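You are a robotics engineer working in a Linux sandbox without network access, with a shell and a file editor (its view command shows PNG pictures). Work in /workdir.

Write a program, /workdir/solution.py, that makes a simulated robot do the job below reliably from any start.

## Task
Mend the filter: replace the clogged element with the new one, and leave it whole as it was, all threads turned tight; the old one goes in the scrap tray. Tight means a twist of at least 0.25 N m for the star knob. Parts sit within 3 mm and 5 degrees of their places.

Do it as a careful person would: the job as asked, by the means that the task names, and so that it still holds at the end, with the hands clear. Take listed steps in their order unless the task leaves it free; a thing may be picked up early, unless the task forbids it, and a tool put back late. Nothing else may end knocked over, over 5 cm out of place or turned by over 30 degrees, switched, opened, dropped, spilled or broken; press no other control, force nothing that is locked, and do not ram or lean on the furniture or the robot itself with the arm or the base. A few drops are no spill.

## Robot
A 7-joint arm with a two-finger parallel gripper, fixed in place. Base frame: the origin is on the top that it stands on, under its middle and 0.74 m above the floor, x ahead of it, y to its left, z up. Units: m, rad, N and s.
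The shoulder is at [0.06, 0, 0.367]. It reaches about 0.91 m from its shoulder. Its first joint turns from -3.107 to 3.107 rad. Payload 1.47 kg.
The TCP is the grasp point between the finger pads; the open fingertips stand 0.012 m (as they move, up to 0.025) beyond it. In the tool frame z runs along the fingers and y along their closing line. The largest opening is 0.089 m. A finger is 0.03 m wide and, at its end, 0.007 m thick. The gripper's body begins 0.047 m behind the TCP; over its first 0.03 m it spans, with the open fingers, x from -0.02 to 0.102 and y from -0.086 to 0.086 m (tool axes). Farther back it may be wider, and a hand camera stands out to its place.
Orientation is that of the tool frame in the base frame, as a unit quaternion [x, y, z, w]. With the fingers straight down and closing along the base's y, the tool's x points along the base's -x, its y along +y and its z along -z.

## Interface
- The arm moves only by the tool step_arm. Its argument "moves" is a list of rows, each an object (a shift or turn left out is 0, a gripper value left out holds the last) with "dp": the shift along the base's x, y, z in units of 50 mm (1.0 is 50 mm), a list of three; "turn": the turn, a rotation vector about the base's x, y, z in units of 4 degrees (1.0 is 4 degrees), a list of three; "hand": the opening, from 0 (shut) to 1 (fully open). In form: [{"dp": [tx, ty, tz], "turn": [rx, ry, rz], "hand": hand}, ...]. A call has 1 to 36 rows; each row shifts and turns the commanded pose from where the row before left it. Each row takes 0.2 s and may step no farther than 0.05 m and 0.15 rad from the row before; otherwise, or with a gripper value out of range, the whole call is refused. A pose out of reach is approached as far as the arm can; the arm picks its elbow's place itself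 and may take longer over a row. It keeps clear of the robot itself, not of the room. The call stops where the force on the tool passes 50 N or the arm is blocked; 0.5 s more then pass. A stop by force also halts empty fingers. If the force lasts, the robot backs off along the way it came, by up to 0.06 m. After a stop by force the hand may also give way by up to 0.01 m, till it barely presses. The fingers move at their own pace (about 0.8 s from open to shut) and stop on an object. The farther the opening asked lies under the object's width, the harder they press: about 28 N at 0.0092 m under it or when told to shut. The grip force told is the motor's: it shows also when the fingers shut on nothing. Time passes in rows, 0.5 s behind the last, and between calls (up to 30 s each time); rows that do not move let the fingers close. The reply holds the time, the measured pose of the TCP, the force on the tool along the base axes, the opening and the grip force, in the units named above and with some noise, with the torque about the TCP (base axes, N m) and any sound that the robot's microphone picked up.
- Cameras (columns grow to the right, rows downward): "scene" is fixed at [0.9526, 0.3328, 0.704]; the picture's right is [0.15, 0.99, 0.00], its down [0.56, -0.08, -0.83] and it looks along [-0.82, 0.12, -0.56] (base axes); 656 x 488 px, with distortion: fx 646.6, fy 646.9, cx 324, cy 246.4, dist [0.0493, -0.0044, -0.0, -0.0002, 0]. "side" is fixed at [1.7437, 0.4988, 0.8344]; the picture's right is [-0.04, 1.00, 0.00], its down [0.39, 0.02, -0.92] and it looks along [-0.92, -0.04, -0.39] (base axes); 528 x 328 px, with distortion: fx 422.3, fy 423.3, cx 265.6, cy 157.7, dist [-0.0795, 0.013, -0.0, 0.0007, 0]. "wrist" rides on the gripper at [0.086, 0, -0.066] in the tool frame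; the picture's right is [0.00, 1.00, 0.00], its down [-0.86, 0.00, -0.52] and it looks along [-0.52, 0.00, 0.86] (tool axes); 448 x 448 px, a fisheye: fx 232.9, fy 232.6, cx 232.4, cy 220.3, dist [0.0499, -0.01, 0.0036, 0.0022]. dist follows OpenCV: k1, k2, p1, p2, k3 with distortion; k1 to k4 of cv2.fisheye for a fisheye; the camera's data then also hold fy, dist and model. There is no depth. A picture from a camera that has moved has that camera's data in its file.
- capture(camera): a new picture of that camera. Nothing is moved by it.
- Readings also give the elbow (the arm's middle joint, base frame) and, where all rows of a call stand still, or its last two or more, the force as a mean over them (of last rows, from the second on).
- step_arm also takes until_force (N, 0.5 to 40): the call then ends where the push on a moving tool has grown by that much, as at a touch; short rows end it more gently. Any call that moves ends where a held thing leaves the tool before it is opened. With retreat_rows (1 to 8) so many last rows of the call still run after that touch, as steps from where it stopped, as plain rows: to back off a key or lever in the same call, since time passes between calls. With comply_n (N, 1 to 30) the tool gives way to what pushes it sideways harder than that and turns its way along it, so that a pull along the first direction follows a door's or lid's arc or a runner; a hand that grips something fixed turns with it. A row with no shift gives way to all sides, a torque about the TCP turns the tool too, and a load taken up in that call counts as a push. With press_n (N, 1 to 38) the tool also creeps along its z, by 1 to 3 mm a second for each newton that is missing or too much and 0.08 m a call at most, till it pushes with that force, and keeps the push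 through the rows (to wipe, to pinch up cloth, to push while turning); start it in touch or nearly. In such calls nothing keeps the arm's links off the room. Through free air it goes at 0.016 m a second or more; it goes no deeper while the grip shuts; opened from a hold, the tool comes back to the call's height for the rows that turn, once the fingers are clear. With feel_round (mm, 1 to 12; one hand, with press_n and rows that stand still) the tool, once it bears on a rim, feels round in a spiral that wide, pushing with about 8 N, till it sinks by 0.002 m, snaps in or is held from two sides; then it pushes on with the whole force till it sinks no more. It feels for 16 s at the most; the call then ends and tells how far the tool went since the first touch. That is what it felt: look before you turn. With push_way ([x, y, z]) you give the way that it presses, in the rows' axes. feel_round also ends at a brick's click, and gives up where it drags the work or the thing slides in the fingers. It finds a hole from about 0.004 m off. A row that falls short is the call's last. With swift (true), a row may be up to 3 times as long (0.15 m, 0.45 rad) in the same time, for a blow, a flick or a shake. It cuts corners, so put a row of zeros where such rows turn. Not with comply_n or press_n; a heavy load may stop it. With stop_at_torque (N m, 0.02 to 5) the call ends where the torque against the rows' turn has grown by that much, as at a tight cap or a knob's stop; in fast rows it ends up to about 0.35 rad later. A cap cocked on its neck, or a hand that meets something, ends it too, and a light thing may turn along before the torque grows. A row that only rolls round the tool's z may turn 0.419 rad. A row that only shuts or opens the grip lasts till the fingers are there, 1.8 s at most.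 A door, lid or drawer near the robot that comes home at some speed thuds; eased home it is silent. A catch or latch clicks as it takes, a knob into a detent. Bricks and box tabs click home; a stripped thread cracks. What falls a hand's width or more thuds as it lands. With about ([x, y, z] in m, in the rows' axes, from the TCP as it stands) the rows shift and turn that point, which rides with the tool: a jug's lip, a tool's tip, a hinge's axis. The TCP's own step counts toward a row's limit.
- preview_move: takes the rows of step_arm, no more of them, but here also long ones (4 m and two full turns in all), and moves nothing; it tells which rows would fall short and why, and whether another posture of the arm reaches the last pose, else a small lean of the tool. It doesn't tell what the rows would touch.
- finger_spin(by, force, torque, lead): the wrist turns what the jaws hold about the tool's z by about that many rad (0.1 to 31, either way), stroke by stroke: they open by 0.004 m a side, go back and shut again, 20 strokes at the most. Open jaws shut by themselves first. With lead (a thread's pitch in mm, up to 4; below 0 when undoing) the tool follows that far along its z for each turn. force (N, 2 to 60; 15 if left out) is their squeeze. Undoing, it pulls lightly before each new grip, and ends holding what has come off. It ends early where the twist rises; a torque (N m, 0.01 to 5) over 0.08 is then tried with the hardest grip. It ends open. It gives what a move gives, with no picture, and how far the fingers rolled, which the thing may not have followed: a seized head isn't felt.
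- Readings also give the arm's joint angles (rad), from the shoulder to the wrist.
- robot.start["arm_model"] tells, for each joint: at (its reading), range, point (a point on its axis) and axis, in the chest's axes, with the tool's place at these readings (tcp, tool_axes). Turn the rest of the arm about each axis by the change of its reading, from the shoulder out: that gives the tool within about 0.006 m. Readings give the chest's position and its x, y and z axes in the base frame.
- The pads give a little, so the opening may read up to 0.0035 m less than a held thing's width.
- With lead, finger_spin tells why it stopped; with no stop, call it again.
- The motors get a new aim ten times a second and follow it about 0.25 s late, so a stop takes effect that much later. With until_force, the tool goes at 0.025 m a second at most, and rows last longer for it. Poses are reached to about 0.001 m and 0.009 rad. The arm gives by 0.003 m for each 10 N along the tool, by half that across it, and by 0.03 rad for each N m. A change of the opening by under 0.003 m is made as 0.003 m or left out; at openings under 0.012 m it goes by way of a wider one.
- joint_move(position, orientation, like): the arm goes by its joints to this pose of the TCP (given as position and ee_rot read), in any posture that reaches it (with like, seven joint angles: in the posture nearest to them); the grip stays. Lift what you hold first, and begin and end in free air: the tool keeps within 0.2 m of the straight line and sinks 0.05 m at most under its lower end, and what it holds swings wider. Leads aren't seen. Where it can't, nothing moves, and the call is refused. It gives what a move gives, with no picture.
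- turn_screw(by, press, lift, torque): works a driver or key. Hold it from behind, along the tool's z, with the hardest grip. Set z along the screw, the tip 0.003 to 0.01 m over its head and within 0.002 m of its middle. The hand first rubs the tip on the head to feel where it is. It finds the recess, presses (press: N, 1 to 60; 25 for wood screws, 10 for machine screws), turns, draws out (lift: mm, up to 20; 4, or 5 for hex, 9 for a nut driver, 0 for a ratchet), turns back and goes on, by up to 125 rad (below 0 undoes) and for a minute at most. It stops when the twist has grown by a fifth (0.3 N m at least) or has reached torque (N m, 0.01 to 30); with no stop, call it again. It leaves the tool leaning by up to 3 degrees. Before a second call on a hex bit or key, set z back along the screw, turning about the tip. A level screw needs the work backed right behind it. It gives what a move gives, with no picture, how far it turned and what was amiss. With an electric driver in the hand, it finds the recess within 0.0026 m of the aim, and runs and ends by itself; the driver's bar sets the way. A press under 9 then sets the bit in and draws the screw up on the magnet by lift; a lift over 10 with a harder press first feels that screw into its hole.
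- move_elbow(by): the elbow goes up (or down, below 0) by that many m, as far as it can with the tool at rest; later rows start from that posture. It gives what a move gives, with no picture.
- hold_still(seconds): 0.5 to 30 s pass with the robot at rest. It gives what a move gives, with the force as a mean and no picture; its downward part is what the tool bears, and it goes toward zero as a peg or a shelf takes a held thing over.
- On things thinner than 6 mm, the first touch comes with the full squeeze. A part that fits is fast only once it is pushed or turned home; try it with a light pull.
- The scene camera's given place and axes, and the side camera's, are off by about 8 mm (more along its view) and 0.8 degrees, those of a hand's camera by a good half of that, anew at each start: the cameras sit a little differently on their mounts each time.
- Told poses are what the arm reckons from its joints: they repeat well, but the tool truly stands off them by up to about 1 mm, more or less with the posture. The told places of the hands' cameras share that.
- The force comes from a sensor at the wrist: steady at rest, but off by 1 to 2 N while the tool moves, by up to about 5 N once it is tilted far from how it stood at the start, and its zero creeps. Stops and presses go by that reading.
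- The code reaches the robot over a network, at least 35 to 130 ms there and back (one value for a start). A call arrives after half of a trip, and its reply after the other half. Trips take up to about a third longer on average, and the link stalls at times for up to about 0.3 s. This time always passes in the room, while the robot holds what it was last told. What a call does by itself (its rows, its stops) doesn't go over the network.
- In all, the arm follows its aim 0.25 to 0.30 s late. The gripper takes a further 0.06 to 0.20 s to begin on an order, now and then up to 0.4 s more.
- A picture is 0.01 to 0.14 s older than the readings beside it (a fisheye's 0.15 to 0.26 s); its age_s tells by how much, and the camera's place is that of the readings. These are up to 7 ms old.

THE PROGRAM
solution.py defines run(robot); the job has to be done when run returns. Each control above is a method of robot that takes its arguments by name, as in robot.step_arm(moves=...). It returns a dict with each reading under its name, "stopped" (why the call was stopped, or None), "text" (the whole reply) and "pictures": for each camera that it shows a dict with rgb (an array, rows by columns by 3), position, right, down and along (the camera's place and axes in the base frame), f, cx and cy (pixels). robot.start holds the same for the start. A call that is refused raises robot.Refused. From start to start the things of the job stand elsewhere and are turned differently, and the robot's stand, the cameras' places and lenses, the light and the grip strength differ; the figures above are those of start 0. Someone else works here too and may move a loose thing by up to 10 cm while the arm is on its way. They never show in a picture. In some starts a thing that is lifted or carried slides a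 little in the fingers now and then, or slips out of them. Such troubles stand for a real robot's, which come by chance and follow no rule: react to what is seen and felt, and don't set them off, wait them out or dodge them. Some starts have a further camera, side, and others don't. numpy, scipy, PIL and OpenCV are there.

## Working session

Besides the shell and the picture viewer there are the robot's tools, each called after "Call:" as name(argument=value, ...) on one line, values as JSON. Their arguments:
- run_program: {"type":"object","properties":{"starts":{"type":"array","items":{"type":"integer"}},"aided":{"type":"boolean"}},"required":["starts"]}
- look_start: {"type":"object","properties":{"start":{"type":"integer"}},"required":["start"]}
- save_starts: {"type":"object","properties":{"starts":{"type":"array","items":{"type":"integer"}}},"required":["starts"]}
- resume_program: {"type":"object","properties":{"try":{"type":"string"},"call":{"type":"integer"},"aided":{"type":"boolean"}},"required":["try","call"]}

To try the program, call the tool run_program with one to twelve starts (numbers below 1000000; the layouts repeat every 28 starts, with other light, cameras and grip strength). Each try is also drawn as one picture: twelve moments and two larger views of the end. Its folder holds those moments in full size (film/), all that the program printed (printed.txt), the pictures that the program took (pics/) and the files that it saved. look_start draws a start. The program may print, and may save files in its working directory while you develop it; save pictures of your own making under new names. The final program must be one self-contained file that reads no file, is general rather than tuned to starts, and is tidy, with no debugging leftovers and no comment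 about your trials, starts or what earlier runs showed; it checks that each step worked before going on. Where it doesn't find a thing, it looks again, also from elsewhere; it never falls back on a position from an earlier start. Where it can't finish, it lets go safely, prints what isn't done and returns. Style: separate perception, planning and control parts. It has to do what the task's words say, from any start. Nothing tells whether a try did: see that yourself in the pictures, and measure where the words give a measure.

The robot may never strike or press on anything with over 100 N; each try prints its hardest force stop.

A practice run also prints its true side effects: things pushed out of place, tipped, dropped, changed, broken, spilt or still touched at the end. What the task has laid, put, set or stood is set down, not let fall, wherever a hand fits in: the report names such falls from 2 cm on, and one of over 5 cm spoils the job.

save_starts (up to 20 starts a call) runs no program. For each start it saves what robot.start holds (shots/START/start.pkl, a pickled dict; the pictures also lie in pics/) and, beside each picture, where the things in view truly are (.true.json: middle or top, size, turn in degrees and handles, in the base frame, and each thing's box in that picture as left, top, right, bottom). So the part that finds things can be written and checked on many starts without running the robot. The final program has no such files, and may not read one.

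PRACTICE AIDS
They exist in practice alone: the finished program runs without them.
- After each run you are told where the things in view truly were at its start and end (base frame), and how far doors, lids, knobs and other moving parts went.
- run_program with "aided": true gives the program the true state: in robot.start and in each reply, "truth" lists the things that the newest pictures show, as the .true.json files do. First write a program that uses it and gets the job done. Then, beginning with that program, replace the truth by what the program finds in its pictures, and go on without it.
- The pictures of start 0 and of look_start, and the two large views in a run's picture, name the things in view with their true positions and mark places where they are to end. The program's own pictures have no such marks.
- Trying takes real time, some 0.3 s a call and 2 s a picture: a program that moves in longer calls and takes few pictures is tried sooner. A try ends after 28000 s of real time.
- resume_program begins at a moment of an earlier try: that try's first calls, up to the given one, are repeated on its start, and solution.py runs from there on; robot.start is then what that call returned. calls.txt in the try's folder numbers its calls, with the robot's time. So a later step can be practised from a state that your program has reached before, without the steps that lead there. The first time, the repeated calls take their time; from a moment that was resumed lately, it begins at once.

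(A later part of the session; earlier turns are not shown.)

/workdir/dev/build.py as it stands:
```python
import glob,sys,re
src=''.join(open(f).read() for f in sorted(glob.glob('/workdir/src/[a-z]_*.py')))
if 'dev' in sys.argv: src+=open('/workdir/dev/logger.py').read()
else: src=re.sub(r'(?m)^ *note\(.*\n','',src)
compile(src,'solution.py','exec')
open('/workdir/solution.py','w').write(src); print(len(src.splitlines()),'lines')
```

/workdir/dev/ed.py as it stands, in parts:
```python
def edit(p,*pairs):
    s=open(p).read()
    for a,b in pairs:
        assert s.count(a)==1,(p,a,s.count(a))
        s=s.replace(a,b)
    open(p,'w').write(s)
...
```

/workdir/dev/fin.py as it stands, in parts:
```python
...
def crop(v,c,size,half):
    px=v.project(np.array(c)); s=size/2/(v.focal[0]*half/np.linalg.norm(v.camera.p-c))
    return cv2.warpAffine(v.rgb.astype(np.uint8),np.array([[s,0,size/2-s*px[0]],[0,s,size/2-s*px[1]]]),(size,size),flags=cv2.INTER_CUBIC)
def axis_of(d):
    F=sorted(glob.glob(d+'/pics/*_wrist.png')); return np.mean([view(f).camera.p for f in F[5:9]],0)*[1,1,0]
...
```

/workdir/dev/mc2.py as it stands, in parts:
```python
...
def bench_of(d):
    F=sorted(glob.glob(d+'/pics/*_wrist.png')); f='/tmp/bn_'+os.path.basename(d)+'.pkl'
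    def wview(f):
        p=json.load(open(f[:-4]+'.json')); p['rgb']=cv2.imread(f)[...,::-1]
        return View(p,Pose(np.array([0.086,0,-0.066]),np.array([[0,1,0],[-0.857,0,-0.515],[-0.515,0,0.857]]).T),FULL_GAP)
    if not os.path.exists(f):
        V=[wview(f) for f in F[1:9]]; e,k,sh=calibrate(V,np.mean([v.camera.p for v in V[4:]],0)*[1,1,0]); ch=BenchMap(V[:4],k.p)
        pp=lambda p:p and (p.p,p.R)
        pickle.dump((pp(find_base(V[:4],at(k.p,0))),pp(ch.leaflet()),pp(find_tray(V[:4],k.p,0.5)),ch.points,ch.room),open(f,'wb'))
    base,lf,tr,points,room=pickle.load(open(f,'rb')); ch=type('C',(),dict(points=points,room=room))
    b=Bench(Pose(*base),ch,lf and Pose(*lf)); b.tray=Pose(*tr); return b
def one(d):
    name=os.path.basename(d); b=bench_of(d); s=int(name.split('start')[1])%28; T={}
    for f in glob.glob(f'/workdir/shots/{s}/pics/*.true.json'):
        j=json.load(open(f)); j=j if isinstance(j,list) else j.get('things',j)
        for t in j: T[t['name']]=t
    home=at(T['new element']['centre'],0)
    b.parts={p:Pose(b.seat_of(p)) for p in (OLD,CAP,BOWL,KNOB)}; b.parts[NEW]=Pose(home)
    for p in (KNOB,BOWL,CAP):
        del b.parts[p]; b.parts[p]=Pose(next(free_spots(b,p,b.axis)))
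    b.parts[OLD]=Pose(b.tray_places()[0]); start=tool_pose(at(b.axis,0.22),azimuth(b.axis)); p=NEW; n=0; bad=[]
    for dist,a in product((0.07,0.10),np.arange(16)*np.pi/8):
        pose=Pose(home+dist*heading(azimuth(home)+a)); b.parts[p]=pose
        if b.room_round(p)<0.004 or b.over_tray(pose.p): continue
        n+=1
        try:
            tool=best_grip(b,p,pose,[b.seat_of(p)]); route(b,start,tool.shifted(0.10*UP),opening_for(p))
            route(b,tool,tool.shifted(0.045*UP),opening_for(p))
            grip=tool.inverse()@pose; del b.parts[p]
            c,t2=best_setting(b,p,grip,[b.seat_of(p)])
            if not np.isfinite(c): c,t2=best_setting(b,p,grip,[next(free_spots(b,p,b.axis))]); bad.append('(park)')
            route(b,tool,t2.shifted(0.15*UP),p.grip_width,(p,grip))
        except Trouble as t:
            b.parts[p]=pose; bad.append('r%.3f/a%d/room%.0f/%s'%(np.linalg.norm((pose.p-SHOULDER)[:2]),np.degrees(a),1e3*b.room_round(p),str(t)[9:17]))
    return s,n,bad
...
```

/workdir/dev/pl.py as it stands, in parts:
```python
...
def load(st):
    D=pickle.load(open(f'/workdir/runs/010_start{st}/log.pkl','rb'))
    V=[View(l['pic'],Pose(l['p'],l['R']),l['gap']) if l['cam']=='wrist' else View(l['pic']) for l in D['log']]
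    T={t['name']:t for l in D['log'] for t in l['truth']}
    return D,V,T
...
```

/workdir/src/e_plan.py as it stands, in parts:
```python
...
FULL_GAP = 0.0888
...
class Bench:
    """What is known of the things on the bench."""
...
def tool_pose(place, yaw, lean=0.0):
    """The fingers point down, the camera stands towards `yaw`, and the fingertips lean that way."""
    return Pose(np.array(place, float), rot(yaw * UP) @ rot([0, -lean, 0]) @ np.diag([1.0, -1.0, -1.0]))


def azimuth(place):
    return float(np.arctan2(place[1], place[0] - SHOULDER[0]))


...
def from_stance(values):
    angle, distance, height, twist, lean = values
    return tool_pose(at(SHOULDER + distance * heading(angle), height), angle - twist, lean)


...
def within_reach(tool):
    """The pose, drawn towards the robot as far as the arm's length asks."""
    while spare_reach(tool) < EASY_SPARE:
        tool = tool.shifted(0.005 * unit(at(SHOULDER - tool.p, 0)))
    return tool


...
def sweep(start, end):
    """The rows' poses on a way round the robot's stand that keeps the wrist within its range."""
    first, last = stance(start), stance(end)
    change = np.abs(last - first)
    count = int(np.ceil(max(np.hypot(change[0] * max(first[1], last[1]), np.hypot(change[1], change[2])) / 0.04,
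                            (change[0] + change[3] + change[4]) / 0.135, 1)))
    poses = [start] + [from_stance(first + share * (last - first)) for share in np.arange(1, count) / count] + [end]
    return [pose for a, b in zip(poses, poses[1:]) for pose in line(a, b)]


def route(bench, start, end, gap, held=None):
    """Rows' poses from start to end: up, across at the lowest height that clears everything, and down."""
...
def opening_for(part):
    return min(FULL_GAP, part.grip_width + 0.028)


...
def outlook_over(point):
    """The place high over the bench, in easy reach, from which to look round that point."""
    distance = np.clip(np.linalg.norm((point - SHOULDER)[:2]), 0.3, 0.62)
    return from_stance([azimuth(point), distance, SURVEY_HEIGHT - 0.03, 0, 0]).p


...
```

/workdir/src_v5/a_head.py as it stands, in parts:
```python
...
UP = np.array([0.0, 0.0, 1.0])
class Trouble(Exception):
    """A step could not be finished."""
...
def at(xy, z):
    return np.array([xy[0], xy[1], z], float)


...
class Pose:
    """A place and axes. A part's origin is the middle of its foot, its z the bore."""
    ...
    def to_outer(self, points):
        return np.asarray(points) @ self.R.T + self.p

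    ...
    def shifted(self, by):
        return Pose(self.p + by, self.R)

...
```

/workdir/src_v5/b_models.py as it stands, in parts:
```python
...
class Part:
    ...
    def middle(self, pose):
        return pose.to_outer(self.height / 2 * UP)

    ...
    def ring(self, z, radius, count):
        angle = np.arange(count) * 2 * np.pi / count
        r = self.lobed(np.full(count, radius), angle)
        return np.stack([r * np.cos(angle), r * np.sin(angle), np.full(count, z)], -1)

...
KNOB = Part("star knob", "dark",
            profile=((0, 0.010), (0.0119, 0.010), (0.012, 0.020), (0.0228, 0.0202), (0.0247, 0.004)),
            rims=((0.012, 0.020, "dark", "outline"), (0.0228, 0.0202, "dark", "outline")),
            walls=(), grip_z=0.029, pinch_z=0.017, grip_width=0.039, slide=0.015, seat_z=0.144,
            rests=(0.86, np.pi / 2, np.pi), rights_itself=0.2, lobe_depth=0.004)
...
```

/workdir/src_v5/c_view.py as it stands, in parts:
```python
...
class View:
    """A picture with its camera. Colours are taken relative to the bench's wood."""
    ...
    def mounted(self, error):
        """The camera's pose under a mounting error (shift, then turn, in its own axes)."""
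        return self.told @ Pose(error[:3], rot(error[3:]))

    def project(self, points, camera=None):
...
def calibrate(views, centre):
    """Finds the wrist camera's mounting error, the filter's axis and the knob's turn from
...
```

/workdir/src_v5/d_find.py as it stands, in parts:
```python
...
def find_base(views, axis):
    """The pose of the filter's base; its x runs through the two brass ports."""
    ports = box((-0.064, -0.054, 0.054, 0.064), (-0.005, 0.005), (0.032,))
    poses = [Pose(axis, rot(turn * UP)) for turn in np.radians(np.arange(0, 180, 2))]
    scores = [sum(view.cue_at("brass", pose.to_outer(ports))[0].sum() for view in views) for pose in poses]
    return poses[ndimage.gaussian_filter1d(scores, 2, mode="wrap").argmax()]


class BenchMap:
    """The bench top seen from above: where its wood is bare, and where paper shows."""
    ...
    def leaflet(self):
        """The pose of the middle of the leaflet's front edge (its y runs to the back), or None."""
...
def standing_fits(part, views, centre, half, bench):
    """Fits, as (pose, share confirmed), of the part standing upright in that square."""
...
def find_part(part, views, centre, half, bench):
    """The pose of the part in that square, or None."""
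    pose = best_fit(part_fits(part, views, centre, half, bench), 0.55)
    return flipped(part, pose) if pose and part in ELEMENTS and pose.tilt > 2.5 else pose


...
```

```bash
cd /workdir && python3 - <<'E'
exec(open('dev/ed.py').read())
edit('dev/mc2.py',
("route(b,start,tool.shifted(0.10*UP),opening_for(p))\n","""
            for tw in (-2.36,2.36):
                st=outlook_over(pose.p); chk(route(b,tool_pose(st,azimuth(st)+tw),tool.shifted(0.10*UP),opening_for(p)),'in')
                chk(route(b,tool.shifted(0.10*UP),tool_pose(st,azimuth(st)+tw),FULL_GAP),'aloft')
"""),
("            route(b,tool,t2.shifted(0.15*UP),p.grip_width,(p,grip))","            chk(route(b,tool,t2.shifted(0.15*UP),p.grip_width,(p,grip)),'out')"),
("def one(d):","""def chk(poses,word):
    m=min(map(spare_reach,poses))
    if m<0: raise Trouble('         %s%.0f'%(word,m*1e3))
def one(d):"""))
E
echo before; OMP_NUM_THREADS=1 OPENBLAS_NUM_THREADS=1 python3 dev/mc2.py 2 | cut -c1-200
python3 - <<'E'
exec(open('/workdir/dev/ed.py').read())
edit('/workdir/src/e_plan.py',
('''    """The rows' poses on a way round the robot's stand that keeps the wrist within its range."""''','''    """The rows' poses on a way round the robot's stand that keeps within the wrist's range and the arm's reach."""'''),
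("""    poses = [start] + [from_stance(first + share * (last - first)) for share in np.arange(1, count) / count] + [end]
""","""    between = [within_reach(from_stance(first + share * (last - first))) for share in np.arange(1, count) / count]
    poses = [start] + between + [end]
"""))
E
echo after; OMP_NUM_THREADS=1 OPENBLAS_NUM_THREADS=1 python3 dev/mc2.py 2 | cut -c1-200
```

```text
before
19 24 r0.745/a90/room5/in-12
24 32 r0.857/a22/room174/in-2 r0.892/a0/room199/finds no r0.885/a22/room161/finds no r0.866/a45/room130/in-3 r0.885/a337/room238/finds no
9 24 r0.862/a0/room74/in-11 r0.855/a22/room41/in-1
8 of 652
after
24 32 r0.892/a0/room199/finds no r0.885/a22/room161/finds no r0.885/a337/room238/finds no
3 of 652
```

```bash
cd /workdir && python3 dev/build.py; python3 dev/resume2.py 044_start233 4 "{'new element':(0.278,-0.829,0),'brass cap':(0.351,-0.529,0),'filter bowl':(0.09,-0.469,0),'star knob':(0.08,-0.588,0),'clogged element':(0.252,-0.383,0.004)}"
```

```text
1715 lines
1777 lines
[ 0.23026733 -0.59965788  0.144     ] 0.7348668280871671
```

Call:
resume_program(try="runs/044_start233", call=133)

```text
start 233: the program ran to its end; ended at 532 s after 137 calls; force stops 0; side effects: none; picture: runs/047_start233/film.png
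truly, at the start (base frame, m): new element middle [0.278, -0.73, 0.04], turned -46.0 degrees; filter bowl middle [0.23, -0.6, 0.092], turned -90.0 degrees; star knob middle [0.23, -0.6, 0.156], turned -90.0 degrees; scrap tray top [0.25, -0.38, 0.004], turned -90.0 degrees; scrap tray middle [0.25, -0.38, 0.018], turned -90.0 degrees
truly, at the end (base frame, m): new element middle [0.23, -0.6, 0.08], turned -75.0 degrees; brass end cap middle [0.231, -0.6, 0.13], turned -90.0 degrees; filter bowl middle [0.231, -0.6, 0.092], turned -89.0 degrees; star knob middle [0.23, -0.6, 0.156], turned -63.0 degrees; clogged element middle [0.252, -0.383, 0.044], turned -80.0 degrees; scrap tray top [0.25, -0.38, 0.004], turned -90.0 degrees; coolant filter leaflet middle [0.512, -0.667, 0.133], turned -95.0 degrees; scrap tray middle [0.25, -0.38, 0.018], turned -90.0 degrees
The star knob bears a twist of 0.47 N m.
The filter is mended.
```

```bash
cd /workdir && cat runs/047_start233/notes.txt | cut -c1-160
```

```text
 12 255.5 SEARCH new element [0.2772 -0.8283 0.0400] 0.000
 14 269.7 look new element [0.9399 -0.3063 0.0000] [-30.44 60.00]
 16 272.1 look new element [-0.1250 -0.1710 0.0000] [-30.44 60.00]
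 23 291.1 seat new element -0.000 [-0.3597 -0.2472 -0.1245] [0.00 59.94]
 28 302.7 probe new element 0.200
 31 306.8 look brass cap [0.2302 -0.1698 -0.0000] [0.0000 0.0000]
 33 309.1 look brass cap [0.2283 -0.1362 0.0000] [0.0000 0.0000]
 40 322.5 seat brass cap 0.000 [0.0338 -0.8718 0.2668] [-0.0006 0.0582]
 45 330.9 probe brass cap 0.200
 48 335.4 look filter bowl [0.2171 0.0212 0.0000] [0.0000 0.0000]
 50 337.8 look filter bowl [-0.0782 0.3995 0.0000] [0.0000 0.0000]
 57 356.6 seat filter bowl -0.000 [0.0815 -0.0233 -0.1026] [0.0002 -0.1619]
 62 365.1 probe filter bowl 0.400
 65 369.1 look star knob [0.1534 0.8606 0.0000] [-13.05 0.00]
 67 371.7 look star knob None [-0.7820 0.0000]
 77 386.9 SEARCH star knob [0.0800 -0.5871 0.0123] 0.000
 79 401.8 look star knob [0.6128 -0.5641 0.0000] [59.25 0.00]
 81 404.0 look star knob [-0.3746 -0.0977 0.0000] [59.04 0.00]
 88 421.5 knob down -0.619 [-1.20 -0.50 1.00]
127 504.7 snug 10 stopped in row 2: the torque grew by the amount asked; the commanded pose is now the measured one 0.143
130 520.3 twist 0.470
130 520.3 tight True None
135 530.1 probe star knob 0.100
```

View /workdir/runs/047_start233/film.png

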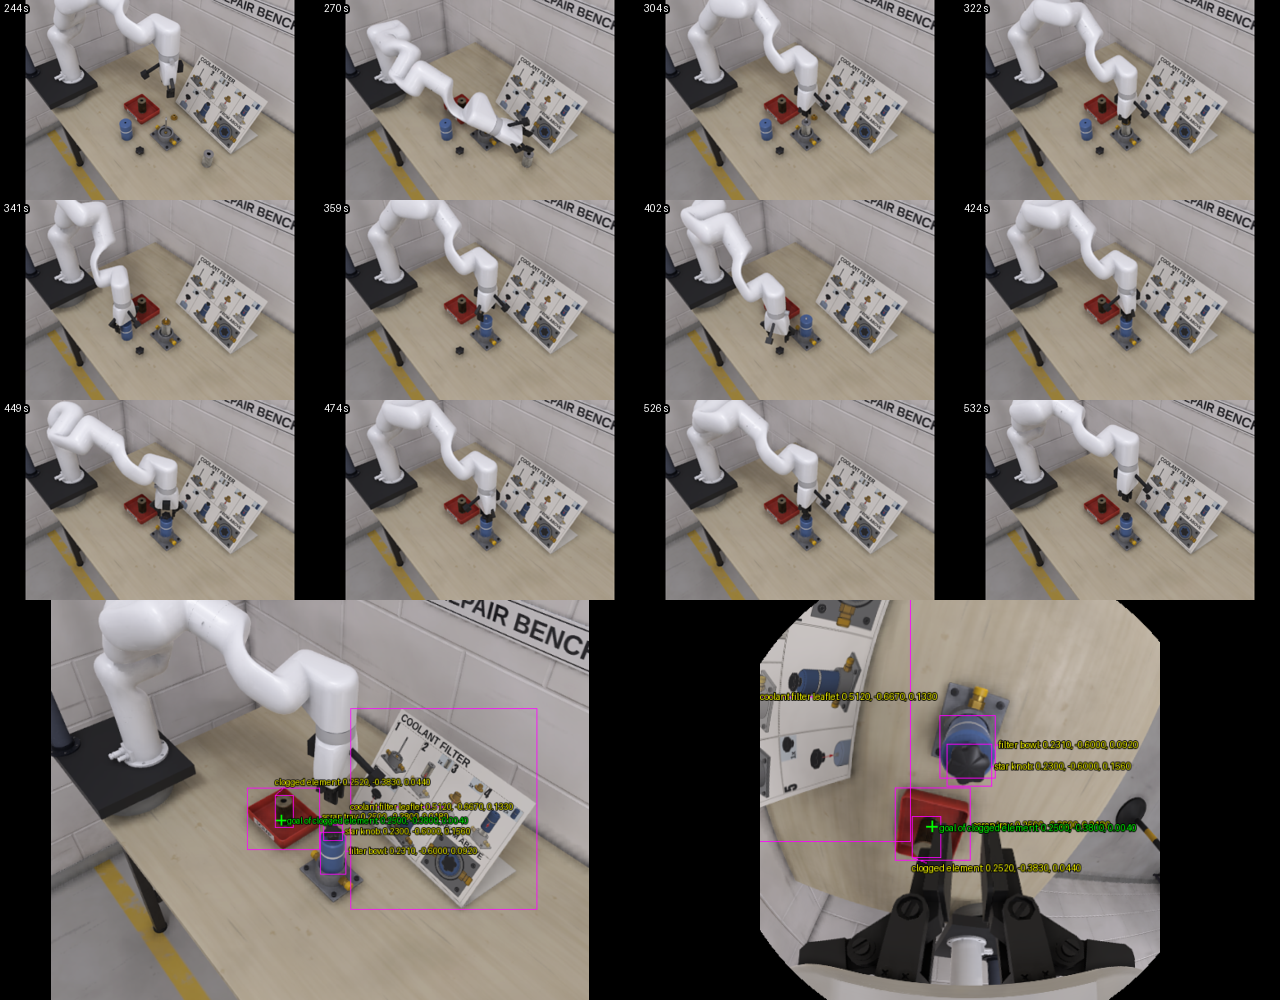

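```bash
cd /workdir && python3 dev/build.py && md5sum solution.py && cp -r src src_v6 && awk 'length>120{print FILENAME": "FNR": "length}' solution.py; grep -n -E "note\(|truth|open\(|pickle|_ROBOT|start [0-9]|trial|debug" solution.py; python3 -m pyflakes solution.py 2>&1 | head; python3 - <<'E'
import ast,re,collections
s=open('/workdir/solution.py').read(); t=ast.parse(s)
names=collections.Counter(re.findall(r'[A-Za-z_][A-Za-z_0-9]*',s))
defs=[n.name for n in ast.walk(t) if isinstance(n,(ast.FunctionDef,ast.ClassDef))]
defs+=[x.id for n in t.body if isinstance(n,ast.Assign) for tt in n.targets for x in ast.walk(tt) if isinstance(x,ast.Name)]
print('unused:',[d for d in defs if names[d]<2 and not d.startswith('__')])
for f in ast.walk(t):
    if isinstance(f,ast.FunctionDef):
        st={x.id for x in ast.walk(f) if isinstance(x,ast.Name) and isinstance(x.ctx,ast.Store)}; ld={x.id for x in ast.walk(f) if isinstance(x,ast.Name) and isinstance(x.ctx,ast.Load)}
        if st-ld-{'_'}: print(f.name,st-ld-{'_'})
E
```

```text
1715 lines
70e235682a3cbcc3a853dd36497322c2  solution.py
python3.13: No module named pyflakes
unused: ['run']
```

Call:
run_program(starts=[235,236,237,238,239,240,241,242,243,244,245,246])

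```text
start 235: the program ran to its end; ended at 499 s after 244 calls; force stops 0; side effects: none; picture: runs/048_start235/film.png
truly, at the start (base frame, m): new element middle [0.262, 0.316, 0.04], turned 114.0 degrees; filter bowl middle [0.23, 0.45, 0.092], turned -90.0 degrees; star knob middle [0.23, 0.45, 0.156], turned -90.0 degrees; scrap tray top [0.25, 0.67, 0.004], turned -90.0 degrees; coolant filter leaflet middle [0.472, 0.56, 0.133], turned -88.0 degrees
truly, at the end (base frame, m): new element middle [0.229, 0.45, 0.08], turned 119.0 degrees; filter bowl middle [0.23, 0.449, 0.092], turned -90.0 degrees; star knob middle [0.23, 0.45, 0.156], turned -160.0 degrees; clogged element middle [0.249, 0.665, 0.044], turned -85.0 degrees; scrap tray top [0.25, 0.67, 0.004], turned -90.0 degrees; coolant filter leaflet middle [0.472, 0.56, 0.133], turned -88.0 degrees; scrap tray middle [0.25, 0.67, 0.018], turned -90.0 degrees
The star knob bears a twist of 0.49 N m.
The filter is mended.

start 236: the program ran to its end; ended at 444 s after 237 calls; force stops 0; side effects: none; picture: runs/048_start236/film.png
truly, at the start (base frame, m): new element middle [0.71, -0.259, 0.04], turned 87.0 degrees; filter bowl middle [0.587, -0.262, 0.092], turned -45.0 degrees; star knob middle [0.587, -0.262, 0.156], turned -45.0 degrees; scrap tray top [0.445, -0.092, 0.004], turned -45.0 degrees
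truly, at the end (base frame, m): new element middle [0.587, -0.261, 0.08], turned 82.0 degrees; filter bowl middle [0.587, -0.261, 0.092], turned -45.0 degrees; star knob middle [0.587, -0.262, 0.156], turned -79.0 degrees; clogged element middle [0.451, -0.094, 0.044], turned -32.0 degrees; scrap tray top [0.445, -0.092, 0.004], turned -45.0 degrees; coolant filter leaflet middle [0.806, -0.108, 0.133], turned -36.0 degrees; scrap tray middle [0.445, -0.092, 0.018], turned -45.0 degrees
The star knob bears a twist of 0.72 N m.
The filter is mended.

start 237: the program ran to its end; ended at 475 s after 237 calls; force stops 0; side effects: none; picture: runs/048_start237/film.png
truly, at the start (base frame, m): new element middle [0.049, 0.653, 0.04], turned -52.0 degrees; filter bowl middle [0.127, 0.509, 0.092], turned -135.0 degrees; star knob middle [0.127, 0.509, 0.156], turned -135.0 degrees; scrap tray top [0.297, 0.65, 0.004], turned -135.0 degrees; coolant filter leaflet middle [0.386, 0.409, 0.133], turned -142.0 degrees
truly, at the end (base frame, m): new element middle [0.127, 0.509, 0.08], turned -60.0 degrees; filter bowl middle [0.128, 0.509, 0.092], turned -135.0 degrees; star knob middle [0.127, 0.509, 0.156], turned -177.0 degrees; clogged element middle [0.295, 0.65, 0.044], turned -148.0 degrees; scrap tray top [0.297, 0.65, 0.004], turned -135.0 degrees; coolant filter leaflet middle [0.386, 0.409, 0.133], turned -142.0 degrees; scrap tray middle [0.297, 0.65, 0.018], turned -135.0 degrees
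The star knob bears a twist of 0.46 N m.
The filter is mended.

start 238: the program ran to its end; ended at 448 s after 237 calls; force stops 0; side effects: none; picture: runs/048_start238/film.png
truly, at the start (base frame, m): new element middle [0.148, 0.671, 0.04], turned -166.0 degrees; filter bowl middle [0.27, 0.55, 0.092], turned 90.0 degrees; star knob middle [0.27, 0.55, 0.156], turned 90.0 degrees; scrap tray top [0.25, 0.33, 0.004], turned 90.0 degrees; coolant filter leaflet middle [-0.095, 0.558, 0.133], turned 95.0 degrees; scrap tray middle [0.25, 0.33, 0.018], turned 90.0 degrees
truly, at the end (base frame, m): new element middle [0.271, 0.55, 0.08], turned 180.0 degrees; filter bowl middle [0.27, 0.55, 0.092], turned 90.0 degrees; star knob middle [0.27, 0.55, 0.156], turned 110.0 degrees; clogged element middle [0.251, 0.332, 0.044], turned 76.0 degrees; scrap tray top [0.25, 0.33, 0.004], turned 90.0 degrees; scrap tray middle [0.25, 0.33, 0.018], turned 90.0 degrees; coolant filter leaflet middle [-0.095, 0.558, 0.133], turned 95.0 degrees
The star knob bears a twist of 0.62 N m.
The filter is mended.

start 239: the program ran to its end; ended at 490 s after 261 calls; force stops 0; side effects: none; picture: runs/048_start239/film.png
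truly, at the start (base frame, m): new element middle [0.119, -0.455, 0.04], turned -152.0 degrees; filter bowl middle [0.23, -0.6, 0.092], turned -90.0 degrees; star knob middle [0.23, -0.6, 0.156], turned -90.0 degrees; scrap tray top [0.25, -0.38, 0.004], turned -90.0 degrees; scrap tray middle [0.25, -0.38, 0.018], turned -90.0 degrees; coolant filter leaflet middle [0.57, -0.572, 0.133], turned -78.0 degrees
truly, at the end (base frame, m): new element middle [0.23, -0.6, 0.08], turned -144.0 degrees; filter bowl middle [0.23, -0.599, 0.092], turned -86.0 degrees; star knob middle [0.23, -0.6, 0.156], turned 117.0 degrees; clogged element middle [0.252, -0.384, 0.044], turned -79.0 degrees; scrap tray top [0.25, -0.38, 0.004], turned -90.0 degrees; scrap tray middle [0.25, -0.38, 0.018], turned -90.0 degrees; coolant filter leaflet middle [0.57, -0.572, 0.133], turned -78.0 degrees
The star knob bears a twist of 0.56 N m.
The filter is mended.

start 240: the program ran to its end; ended at 452 s after 237 calls; force stops 0; side effects: none; picture: runs/048_start240/film.png
truly, at the start (base frame, m): new element middle [0.308, -0.161, 0.04], turned -175.0 degrees; filter bowl middle [0.509, -0.268, 0.092], turned 135.0 degrees; star knob middle [0.509, -0.268, 0.156], turned 135.0 degrees; scrap tray top [0.651, -0.438, 0.004], turned 135.0 degrees
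truly, at the end (base frame, m): new element middle [0.509, -0.268, 0.08], turned -173.0 degrees; filter bowl middle [0.51, -0.268, 0.092], turned 135.0 degrees; star knob middle [0.509, -0.268, 0.156], turned 100.0 degrees; clogged element middle [0.627, -0.414, 0.044], turned 130.0 degrees; scrap tray top [0.651, -0.438, 0.004], turned 135.0 degrees; coolant filter leaflet middle [0.319, -0.399, 0.133], turned 137.0 degrees; scrap tray middle [0.651, -0.438, 0.018], turned 135.0 degrees
The star knob bears a twist of 0.58 N m.
The filter is mended.

start 241: the program ran to its end; ended at 479 s after 251 calls; force stops 0; side effects: none; picture: runs/048_start241/film.png
truly, at the start (base frame, m): new element middle [0.735, -0.314, 0.04], turned 7.0 degrees; filter bowl middle [0.552, -0.297, 0.092], turned -45.0 degrees; star knob middle [0.552, -0.297, 0.156], turned -45.0 degrees; scrap tray top [0.41, -0.127, 0.004], turned -45.0 degrees; scrap tray middle [0.41, -0.127, 0.018], turned -45.0 degrees
truly, at the end (base frame, m): new element middle [0.552, -0.297, 0.08], turned 1.0 degrees; filter bowl middle [0.551, -0.298, 0.092], turned -44.0 degrees; star knob middle [0.552, -0.297, 0.156], turned -80.0 degrees; clogged element middle [0.412, -0.129, 0.044], turned -35.0 degrees; scrap tray top [0.41, -0.127, 0.004], turned -45.0 degrees; scrap tray middle [0.41, -0.127, 0.018], turned -45.0 degrees; coolant filter leaflet middle [0.794, -0.054, 0.133], turned -57.0 degrees
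The star knob bears a twist of 0.53 N m.
The filter is mended.

start 242: the program ran to its end; ended at 458 s after 237 calls; force stops 0; side effects: none; picture: runs/048_start242/film.png
truly, at the start (base frame, m): new element middle [0.637, -0.308, 0.04], turned 93.0 degrees; filter bowl middle [0.516, -0.191, 0.092], turned -45.0 degrees; star knob middle [0.516, -0.191, 0.156], turned -45.0 degrees; scrap tray top [0.375, -0.021, 0.004], turned -45.0 degrees; scrap tray middle [0.375, -0.021, 0.018], turned -45.0 degrees
truly, at the end (base frame, m): new element middle [0.516, -0.191, 0.08], turned 99.0 degrees; filter bowl middle [0.517, -0.192, 0.092], turned -45.0 degrees; star knob middle [0.516, -0.191, 0.156], turned -71.0 degrees; clogged element middle [0.379, -0.021, 0.044], turned 4.0 degrees; scrap tray top [0.375, -0.021, 0.004], turned -45.0 degrees; coolant filter leaflet middle [0.778, -0.085, 0.133], turned -53.0 degrees; scrap tray middle [0.375, -0.021, 0.018], turned -45.0 degrees
The star knob bears a twist of 0.48 N m.
The filter is mended.

start 243: the program ran to its end; ended at 493 s after 253 calls; force stops 0; side effects: none; picture: runs/048_start243/film.png
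truly, at the start (base frame, m): new element middle [0.334, -0.686, 0.04], turned -36.0 degrees; filter bowl middle [0.23, -0.6, 0.092], turned -90.0 degrees; star knob middle [0.23, -0.6, 0.156], turned -90.0 degrees; scrap tray top [0.25, -0.38, 0.004], turned -90.0 degrees
truly, at the end (base frame, m): new element middle [0.23, -0.6, 0.08], turned -42.0 degrees; filter bowl middle [0.23, -0.601, 0.092], turned -90.0 degrees; star knob middle [0.23, -0.6, 0.156], turned -62.0 degrees; clogged element middle [0.251, -0.382, 0.044], turned -79.0 degrees; scrap tray top [0.25, -0.38, 0.004], turned -90.0 degrees; scrap tray middle [0.25, -0.38, 0.018], turned -90.0 degrees; coolant filter leaflet middle [0.537, -0.582, 0.133], turned -81.0 degrees
The star knob bears a twist of 0.39 N m.
The filter is mended.

start 244: the program ran to its end; ended at 444 s after 237 calls; force stops 0; side effects: none; picture: runs/048_start244/film.png
truly, at the start (base frame, m): new element middle [0.59, -0.125, 0.04], turned -141.0 degrees; filter bowl middle [0.481, -0.156, 0.092], turned -45.0 degrees; star knob middle [0.481, -0.156, 0.156], turned -45.0 degrees; scrap tray top [0.339, 0.014, 0.004], turned -45.0 degrees
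truly, at the end (base frame, m): new element middle [0.481, -0.156, 0.08], turned -149.0 degrees; filter bowl middle [0.481, -0.156, 0.092], turned -49.0 degrees; star knob middle [0.481, -0.156, 0.156], turned -68.0 degrees; clogged element middle [0.344, 0.014, 0.044], turned -22.0 degrees; scrap tray top [0.339, 0.014, 0.004], turned -45.0 degrees; coolant filter leaflet middle [0.702, 0.002, 0.133], turned -38.0 degrees; scrap tray middle [0.339, 0.014, 0.018], turned -45.0 degrees
The star knob bears a twist of 0.62 N m.
The filter is mended.

start 245: the program ran to its end; ended at 455 s after 237 calls; force stops 0; side effects: none; picture: runs/048_start245/film.png
truly, at the start (base frame, m): new element middle [0.71, 0.211, 0.04], turned 139.0 degrees; filter bowl middle [0.55, 0.23, 0.092], turned 0.0 degrees; star knob middle [0.55, 0.23, 0.156], turned 0.0 degrees; scrap tray top [0.33, 0.25, 0.004], turned 0.0 degrees; scrap tray middle [0.33, 0.25, 0.018], turned 0.0 degrees
truly, at the end (base frame, m): new element middle [0.551, 0.23, 0.08], turned 147.0 degrees; filter bowl middle [0.55, 0.231, 0.092], turned 0.0 degrees; star knob middle [0.55, 0.23, 0.156], turned -23.0 degrees; clogged element middle [0.334, 0.251, 0.044], turned 48.0 degrees; scrap tray top [0.33, 0.25, 0.004], turned 0.0 degrees; scrap tray middle [0.33, 0.25, 0.018], turned 0.0 degrees; coolant filter leaflet middle [0.429, 0.554, 0.133], turned -16.0 degrees
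The star knob bears a twist of 0.60 N m.
The filter is mended.

start 246: the program ran to its end; ended at 474 s after 253 calls; force stops 0; side effects: none; picture: runs/048_start246/film.png
truly, at the start (base frame, m): new element middle [0.327, 0.272, 0.04], turned 56.0 degrees; filter bowl middle [0.23, 0.55, 0.092], turned -90.0 degrees; star knob middle [0.23, 0.55, 0.156], turned -90.0 degrees; scrap tray top [0.25, 0.77, 0.004], turned -90.0 degrees
truly, at the end (base frame, m): new element middle [0.23, 0.551, 0.08], turned 84.0 degrees; filter bowl middle [0.23, 0.551, 0.092], turned -90.0 degrees; star knob middle [0.23, 0.55, 0.156], turned -126.0 degrees; clogged element middle [0.249, 0.735, 0.044], turned -88.0 degrees; scrap tray top [0.25, 0.77, 0.004], turned -90.0 degrees; scrap tray middle [0.25, 0.77, 0.018], turned -90.0 degrees; coolant filter leaflet middle [0.576, 0.588, 0.133], turned -101.0 degrees
The star knob bears a twist of 0.51 N m.
The filter is mended.
```

```bash
cd /workdir; python3 dev/fin.py 048; head -c 600 runs/048_start239/calls.txt; for d in runs/048_*; do echo -n "$(basename $d): "; grep joint_move $d/calls.txt | awk '{printf "%s@%ss ",$1,$2}'; echo; done
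```

```text
1 0.1 s capture
2 2.7 s joint_move
3 4.6 s step_arm
4 4.6 s capture
5 6.4 s step_arm
6 6.5 s capture
7 8.2 s step_arm
8 8.3 s capture
9 10.1 s step_arm
10 10.1 s capture
11 12.7 s step_arm
12 12.7 s capture
13 14.5 s step_arm
14 14.5 s capture
15 16.3 s step_arm
16 16.4 s capture
17 18.2 s step_arm
18 18.2 s capture
19 24.4 s step_arm
20 26.6 s step_arm
21 28.4 s step_arm
22 31.2 s step_arm
23 32.4 s step_arm
24 33.2 s step_arm
25 34.1 s step_arm
26 37.1 s step_arm
27 38.7 s step_arm
28 41.5 s step_arm
29 42.8 s step_arm
30 43.6 s step_arm
31 44.5 s step_arm
32 47.5 s step_arm
33 48.6 s step_a048_start235: 2@6.2s 118@221.4s 
048_start236: 2@2.5s 118@212.5s 
048_start237: 2@6.5s 118@232.4s 
048_start238: 2@5.6s 118@215.1s 
048_start239: 2@2.7s 118@205.5s 140@251.3s 
048_start240: 2@2.5s 118@216.1s 
048_start241: 2@2.0s 118@214.9s 149@275.1s 
048_start242: 2@2.6s 118@217.1s 
048_start243: 2@1.9s 118@216.9s 185@341.3s 
048_start244: 2@2.0s 118@211.6s 
048_start245: 2@5.9s 118@217.9s 
048_start246: 2@6.1s 118@212.3s 149@271.4s 
```

View /workdir/v.png

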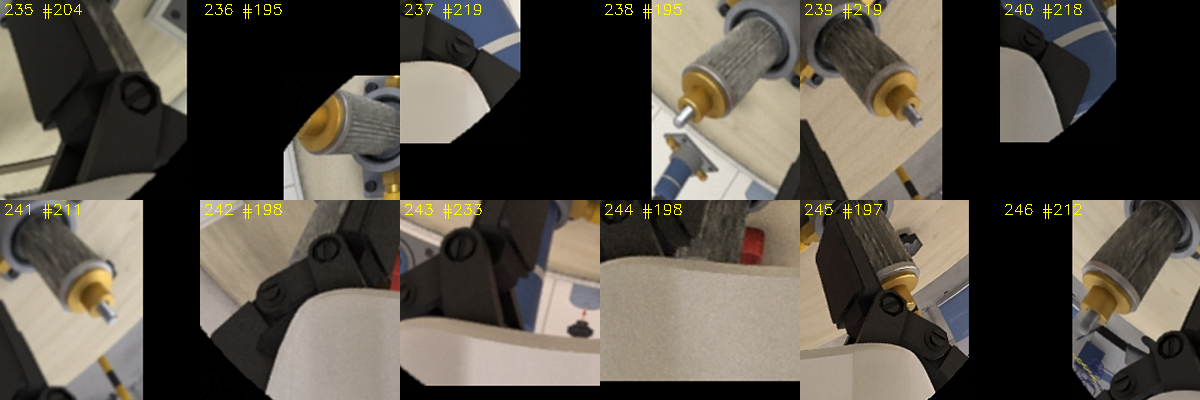

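```bash
cd /workdir && cat > dev/seq.py <<'E'
# seq.py RUN : the calls before each search (c=capture, s=step), and the sim time
import sys,glob
for d in sorted(glob.glob(f'/workdir/runs/{sys.argv[1]}_*')):
    C=[l.split() for l in open(d+'/calls.txt')]; k=''.join({'capture':'c','step_arm':'s','joint_move':'J','preview_move':'p','finger_spin':'F','hold_still':'h'}[c[3]] for c in C)
    J=[i for i,x in enumerate(k) if x=='J']
    if len(J)!=2 or len(k)!=237: print(d[-3:],len(k),k[max(J[1]-45,0):] if len(sys.argv)>2 else ' '.join(f'{i+1}:{k[i-14:i+1]}' for i in J[1:]))
E
python3 dev/seq.py 048 all; ls runs/048_start235/film; python3 - <<'E'
C=[l.split() for l in open('/workdir/runs/048_start236/calls.txt')]; k=''.join({'capture':'c','step_arm':'s','joint_move':'J','preview_move':'p','finger_spin':'F','hold_still':'h'}[c[3]] for c in C); print('236 237',k[72:])
E
```

```text
235 244 pscssssssssspscssssssssspscssssssssspscssssssJscscscscscscssssssssssssssssssscscsssssssssssssscscsssssssssssssssscscssssssssssssssssssssssssssssssssssssssssssssssFsssssssss
239 261 sssssspscssssssssspscssssssssspscssssssssssssJscscscscsssspscssssssJscscscscscscsssssssssssssscscsssssssssssssscscsssssssssssssssscscssssssssssssssssssssssssssssssssssssssssssssssFsssssssss
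241 251 pscssssssssspscssssssssspscssssssssspscssssssJscscscscscscsssssssssssssscscsJscscscscscscsssssssssssssscscsssssssssssssscscssssssssssssssssssssssssssssssssssssssssssssssFsssssssss
243 253 pscssssssssspscssssssssspscssssssssspscssssssJscscscscscscsssssssssssssscscsssssssssssssssscscsssssssssssssscscsJscscscscscscssssssssssssssssssssssssssssssssssssssssssssssFsssssssss
246 253 pscssssssssspscssssssssspscssssssssspscssssssJscscscscscscsssssssssssssscscsJscscscscscscsssssssssssssscscsssssssssssssssscscssssssssssssssssssssssssssssssssssssssssssssssFsssssssss
00_0s.png
01_18s.png
02_48s.png
03_71s.png
04_95s.png
05_122s.png
06_156s.png
07_195s.png
08_254s.png
09_324s.png
10_408s.png
11_499s.png
236 237 pscssssssssspscssssssssspscssssssssspscssssssJscscscscscscsssssssssssssscscsssssssssssssscscsssssssssssssscscssssssssssssssssssssssssssssssssssssssssssssssFsssssssss
```

```bash
cd /workdir && cat > dev/why.py <<'E'
# why.py RUN:CALL ... : crops of the search views that follow a call, and film frames
import sys,glob,cv2,numpy as np,os
ims=[]
for a in sys.argv[1:]:
    r,n=a.split(':'); d=glob.glob(f'/workdir/runs/{r}')[0]
    for k in n.split(','):
        f=glob.glob(f'{d}/pics/{int(k):03d}_*.png') if k.isdigit() else glob.glob(f'{d}/film/{k[1:]}_*.png')
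        im=cv2.imread(f[0]); h,w=im.shape[:2]; im=cv2.resize(im[:,(w-h)//2:(w+h)//2],(280,280),interpolation=cv2.INTER_AREA)
        cv2.putText(im,d[-3:]+' '+os.path.basename(f[0])[:-4],(3,14),0,0.5,(0,255,255),1); ims.append(im)
while len(ims)%4: ims.append(ims[0]*0)
cv2.imwrite('/workdir/v.png',np.vstack([np.hstack(ims[i:i+4]) for i in range(0,len(ims),4)]))
E
for s in 239 241 243 246; do ls runs/048_start$s/pics/*wrist.png | sed 's/.*\///;s/_wrist.png//' | tr '\n' ' '; echo; done
```

```text
000 004 007 009 011 014 016 018 021 101 116 130 148 150 152 154 163 173 175 177 179 182 184 201 203 219 221 240 242 
000 004 006 009 011 014 016 018 021 095 110 124 139 149 151 153 155 158 160 177 179 184 186 188 190 193 195 211 213 230 232 
000 004 007 009 011 014 016 018 021 095 110 124 139 149 151 153 155 158 160 177 179 198 200 217 219 223 226 228 230 233 235 
000 005 007 009 012 014 016 019 021 094 109 123 137 147 149 152 154 156 159 176 178 183 185 187 189 192 194 210 212 231 233 
```

```bash
cd /workdir && python3 dev/why.py 048_start239:148,150,163,175 048_start241:177,179,184,193 048_start243:217,219,223,233 048_start246:176,178,183,192
```

```text
(no output)
```

View /workdir/v.png

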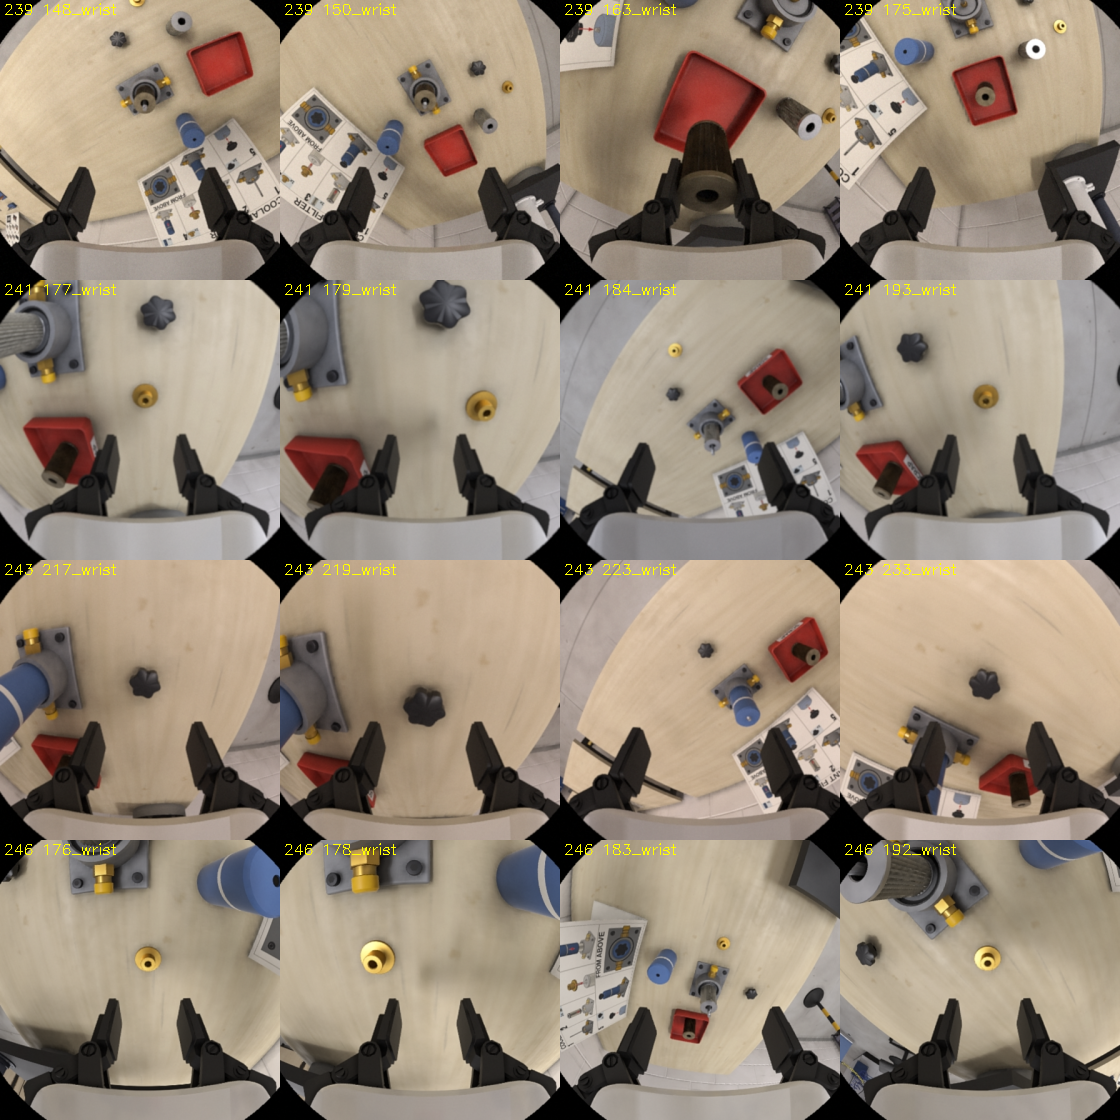

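```bash
cd /workdir && cat > /tmp/k.py <<'E'
import sys; A=sys.argv; sys.argv=['x']
exec(open('/workdir/dev/fin.py').read())
np.set_printoptions(precision=1,suppress=True)
def wview(f,e=np.zeros(6),gap=FULL_GAP):
    p=json.load(open(f[:-4]+'.json')); p['rgb']=cv2.imread(f)[...,::-1]
    v=View(p,Pose(np.array([0.086,0,-0.066]),np.array([[0,1,0],[-0.857,0,-0.515],[-0.515,0,0.857]]).T),gap); v.camera=v.mounted(e); return v
d='/workdir/runs/048_start243'; F=sorted(glob.glob(d+'/pics/*_wrist.png'))
V=[wview(f) for f in F[1:9]]; e,k,sh=calibrate(V,axis_of(d)); ch=BenchMap(V[:4],k.p); b=Bench(find_base(V[:4],at(k.p,0)),ch,ch.leaflet())
W=[wview(f,e) for f in F[-6:-2]]; pose=find_part(KNOB,W,np.array([0.08,-0.588,0]),0.08,b); print(pose.p*1e3,np.degrees(pose.yaw)%60)
ims=[]
for f,half in zip(F[-8:-6]+F[-2:],(0.04,0.012)*2):
    v=wview(f,e,opening_for(KNOB)); fits=standing_fits(KNOB,[v],pose.p,half,b)
    print(f[-13:-10],[((q.p-pose.p)[:2]*1e3,round(np.degrees(q.yaw)%60),round(s,2)) for q,s in fits])
    q=max(fits,key=lambda x:x[1])[0]; c=KNOB.middle(q); im=crop(v,c,280,0.04); px=v.project(c); s=140/(v.focal[0]*0.04/np.linalg.norm(v.camera.p-c))
    for z,r,_,_ in KNOB.rims:
        for u in v.project(q.to_outer(KNOB.ring(z,r,60))): cv2.circle(im,tuple(int(x) for x in (u-px)*s+140),1,(0,255,0),-1)
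    ims.append(im)
cv2.imwrite('/workdir/v.png',np.hstack(ims)[...,::-1])
E
python3 /tmp/k.py; sed -n '/^def edge_points/,/^def calibrate/p' src/c_view.py | head -5; grep -n "^def \|^class " src/c_view.py
```

```text
[  78.5 -588.9    0. ] 47.59439347824626
217 [(array([-0.1, -0.2]), 47, 0.86), (array([ 11.7, -15.4]), 18, 0.16), (array([-13.2,   2.1]), 51, 0.18), (array([-0.1, -0.2]), 47, 0.86)]
219 [(array([-0.5, -0.3]), 48, 0.53), (array([-0.5, -0.3]), 48, 0.53)]
233 [(array([ 0.1, -0.4]), 47, 0.95), (array([8.7, 6.3]), 30, 0.21), (array([ 9.2, -1. ]), 7, 0.22), (array([ 0.1, -0.4]), 47, 0.95)]
235 [(array([ 0.1, -0.3]), 48, 0.59), (array([ 0.1, -0.3]), 48, 0.59)]
12:def ramp(x, low, high):
16:class View:
99:def model_edges(part, pose, view, covers=()):
130:def match_edges(part, pose, view, reach, covers=()):
160:def edge_errors(view, pose, match, camera=None):
165:def fit_part(part, pose, views, freedom, reaches=(5, 3, 2, 1.5), covers=()):
188:def shows_bare(view, place, radius, cue, held):
198:def calibrate(views, centre):
```

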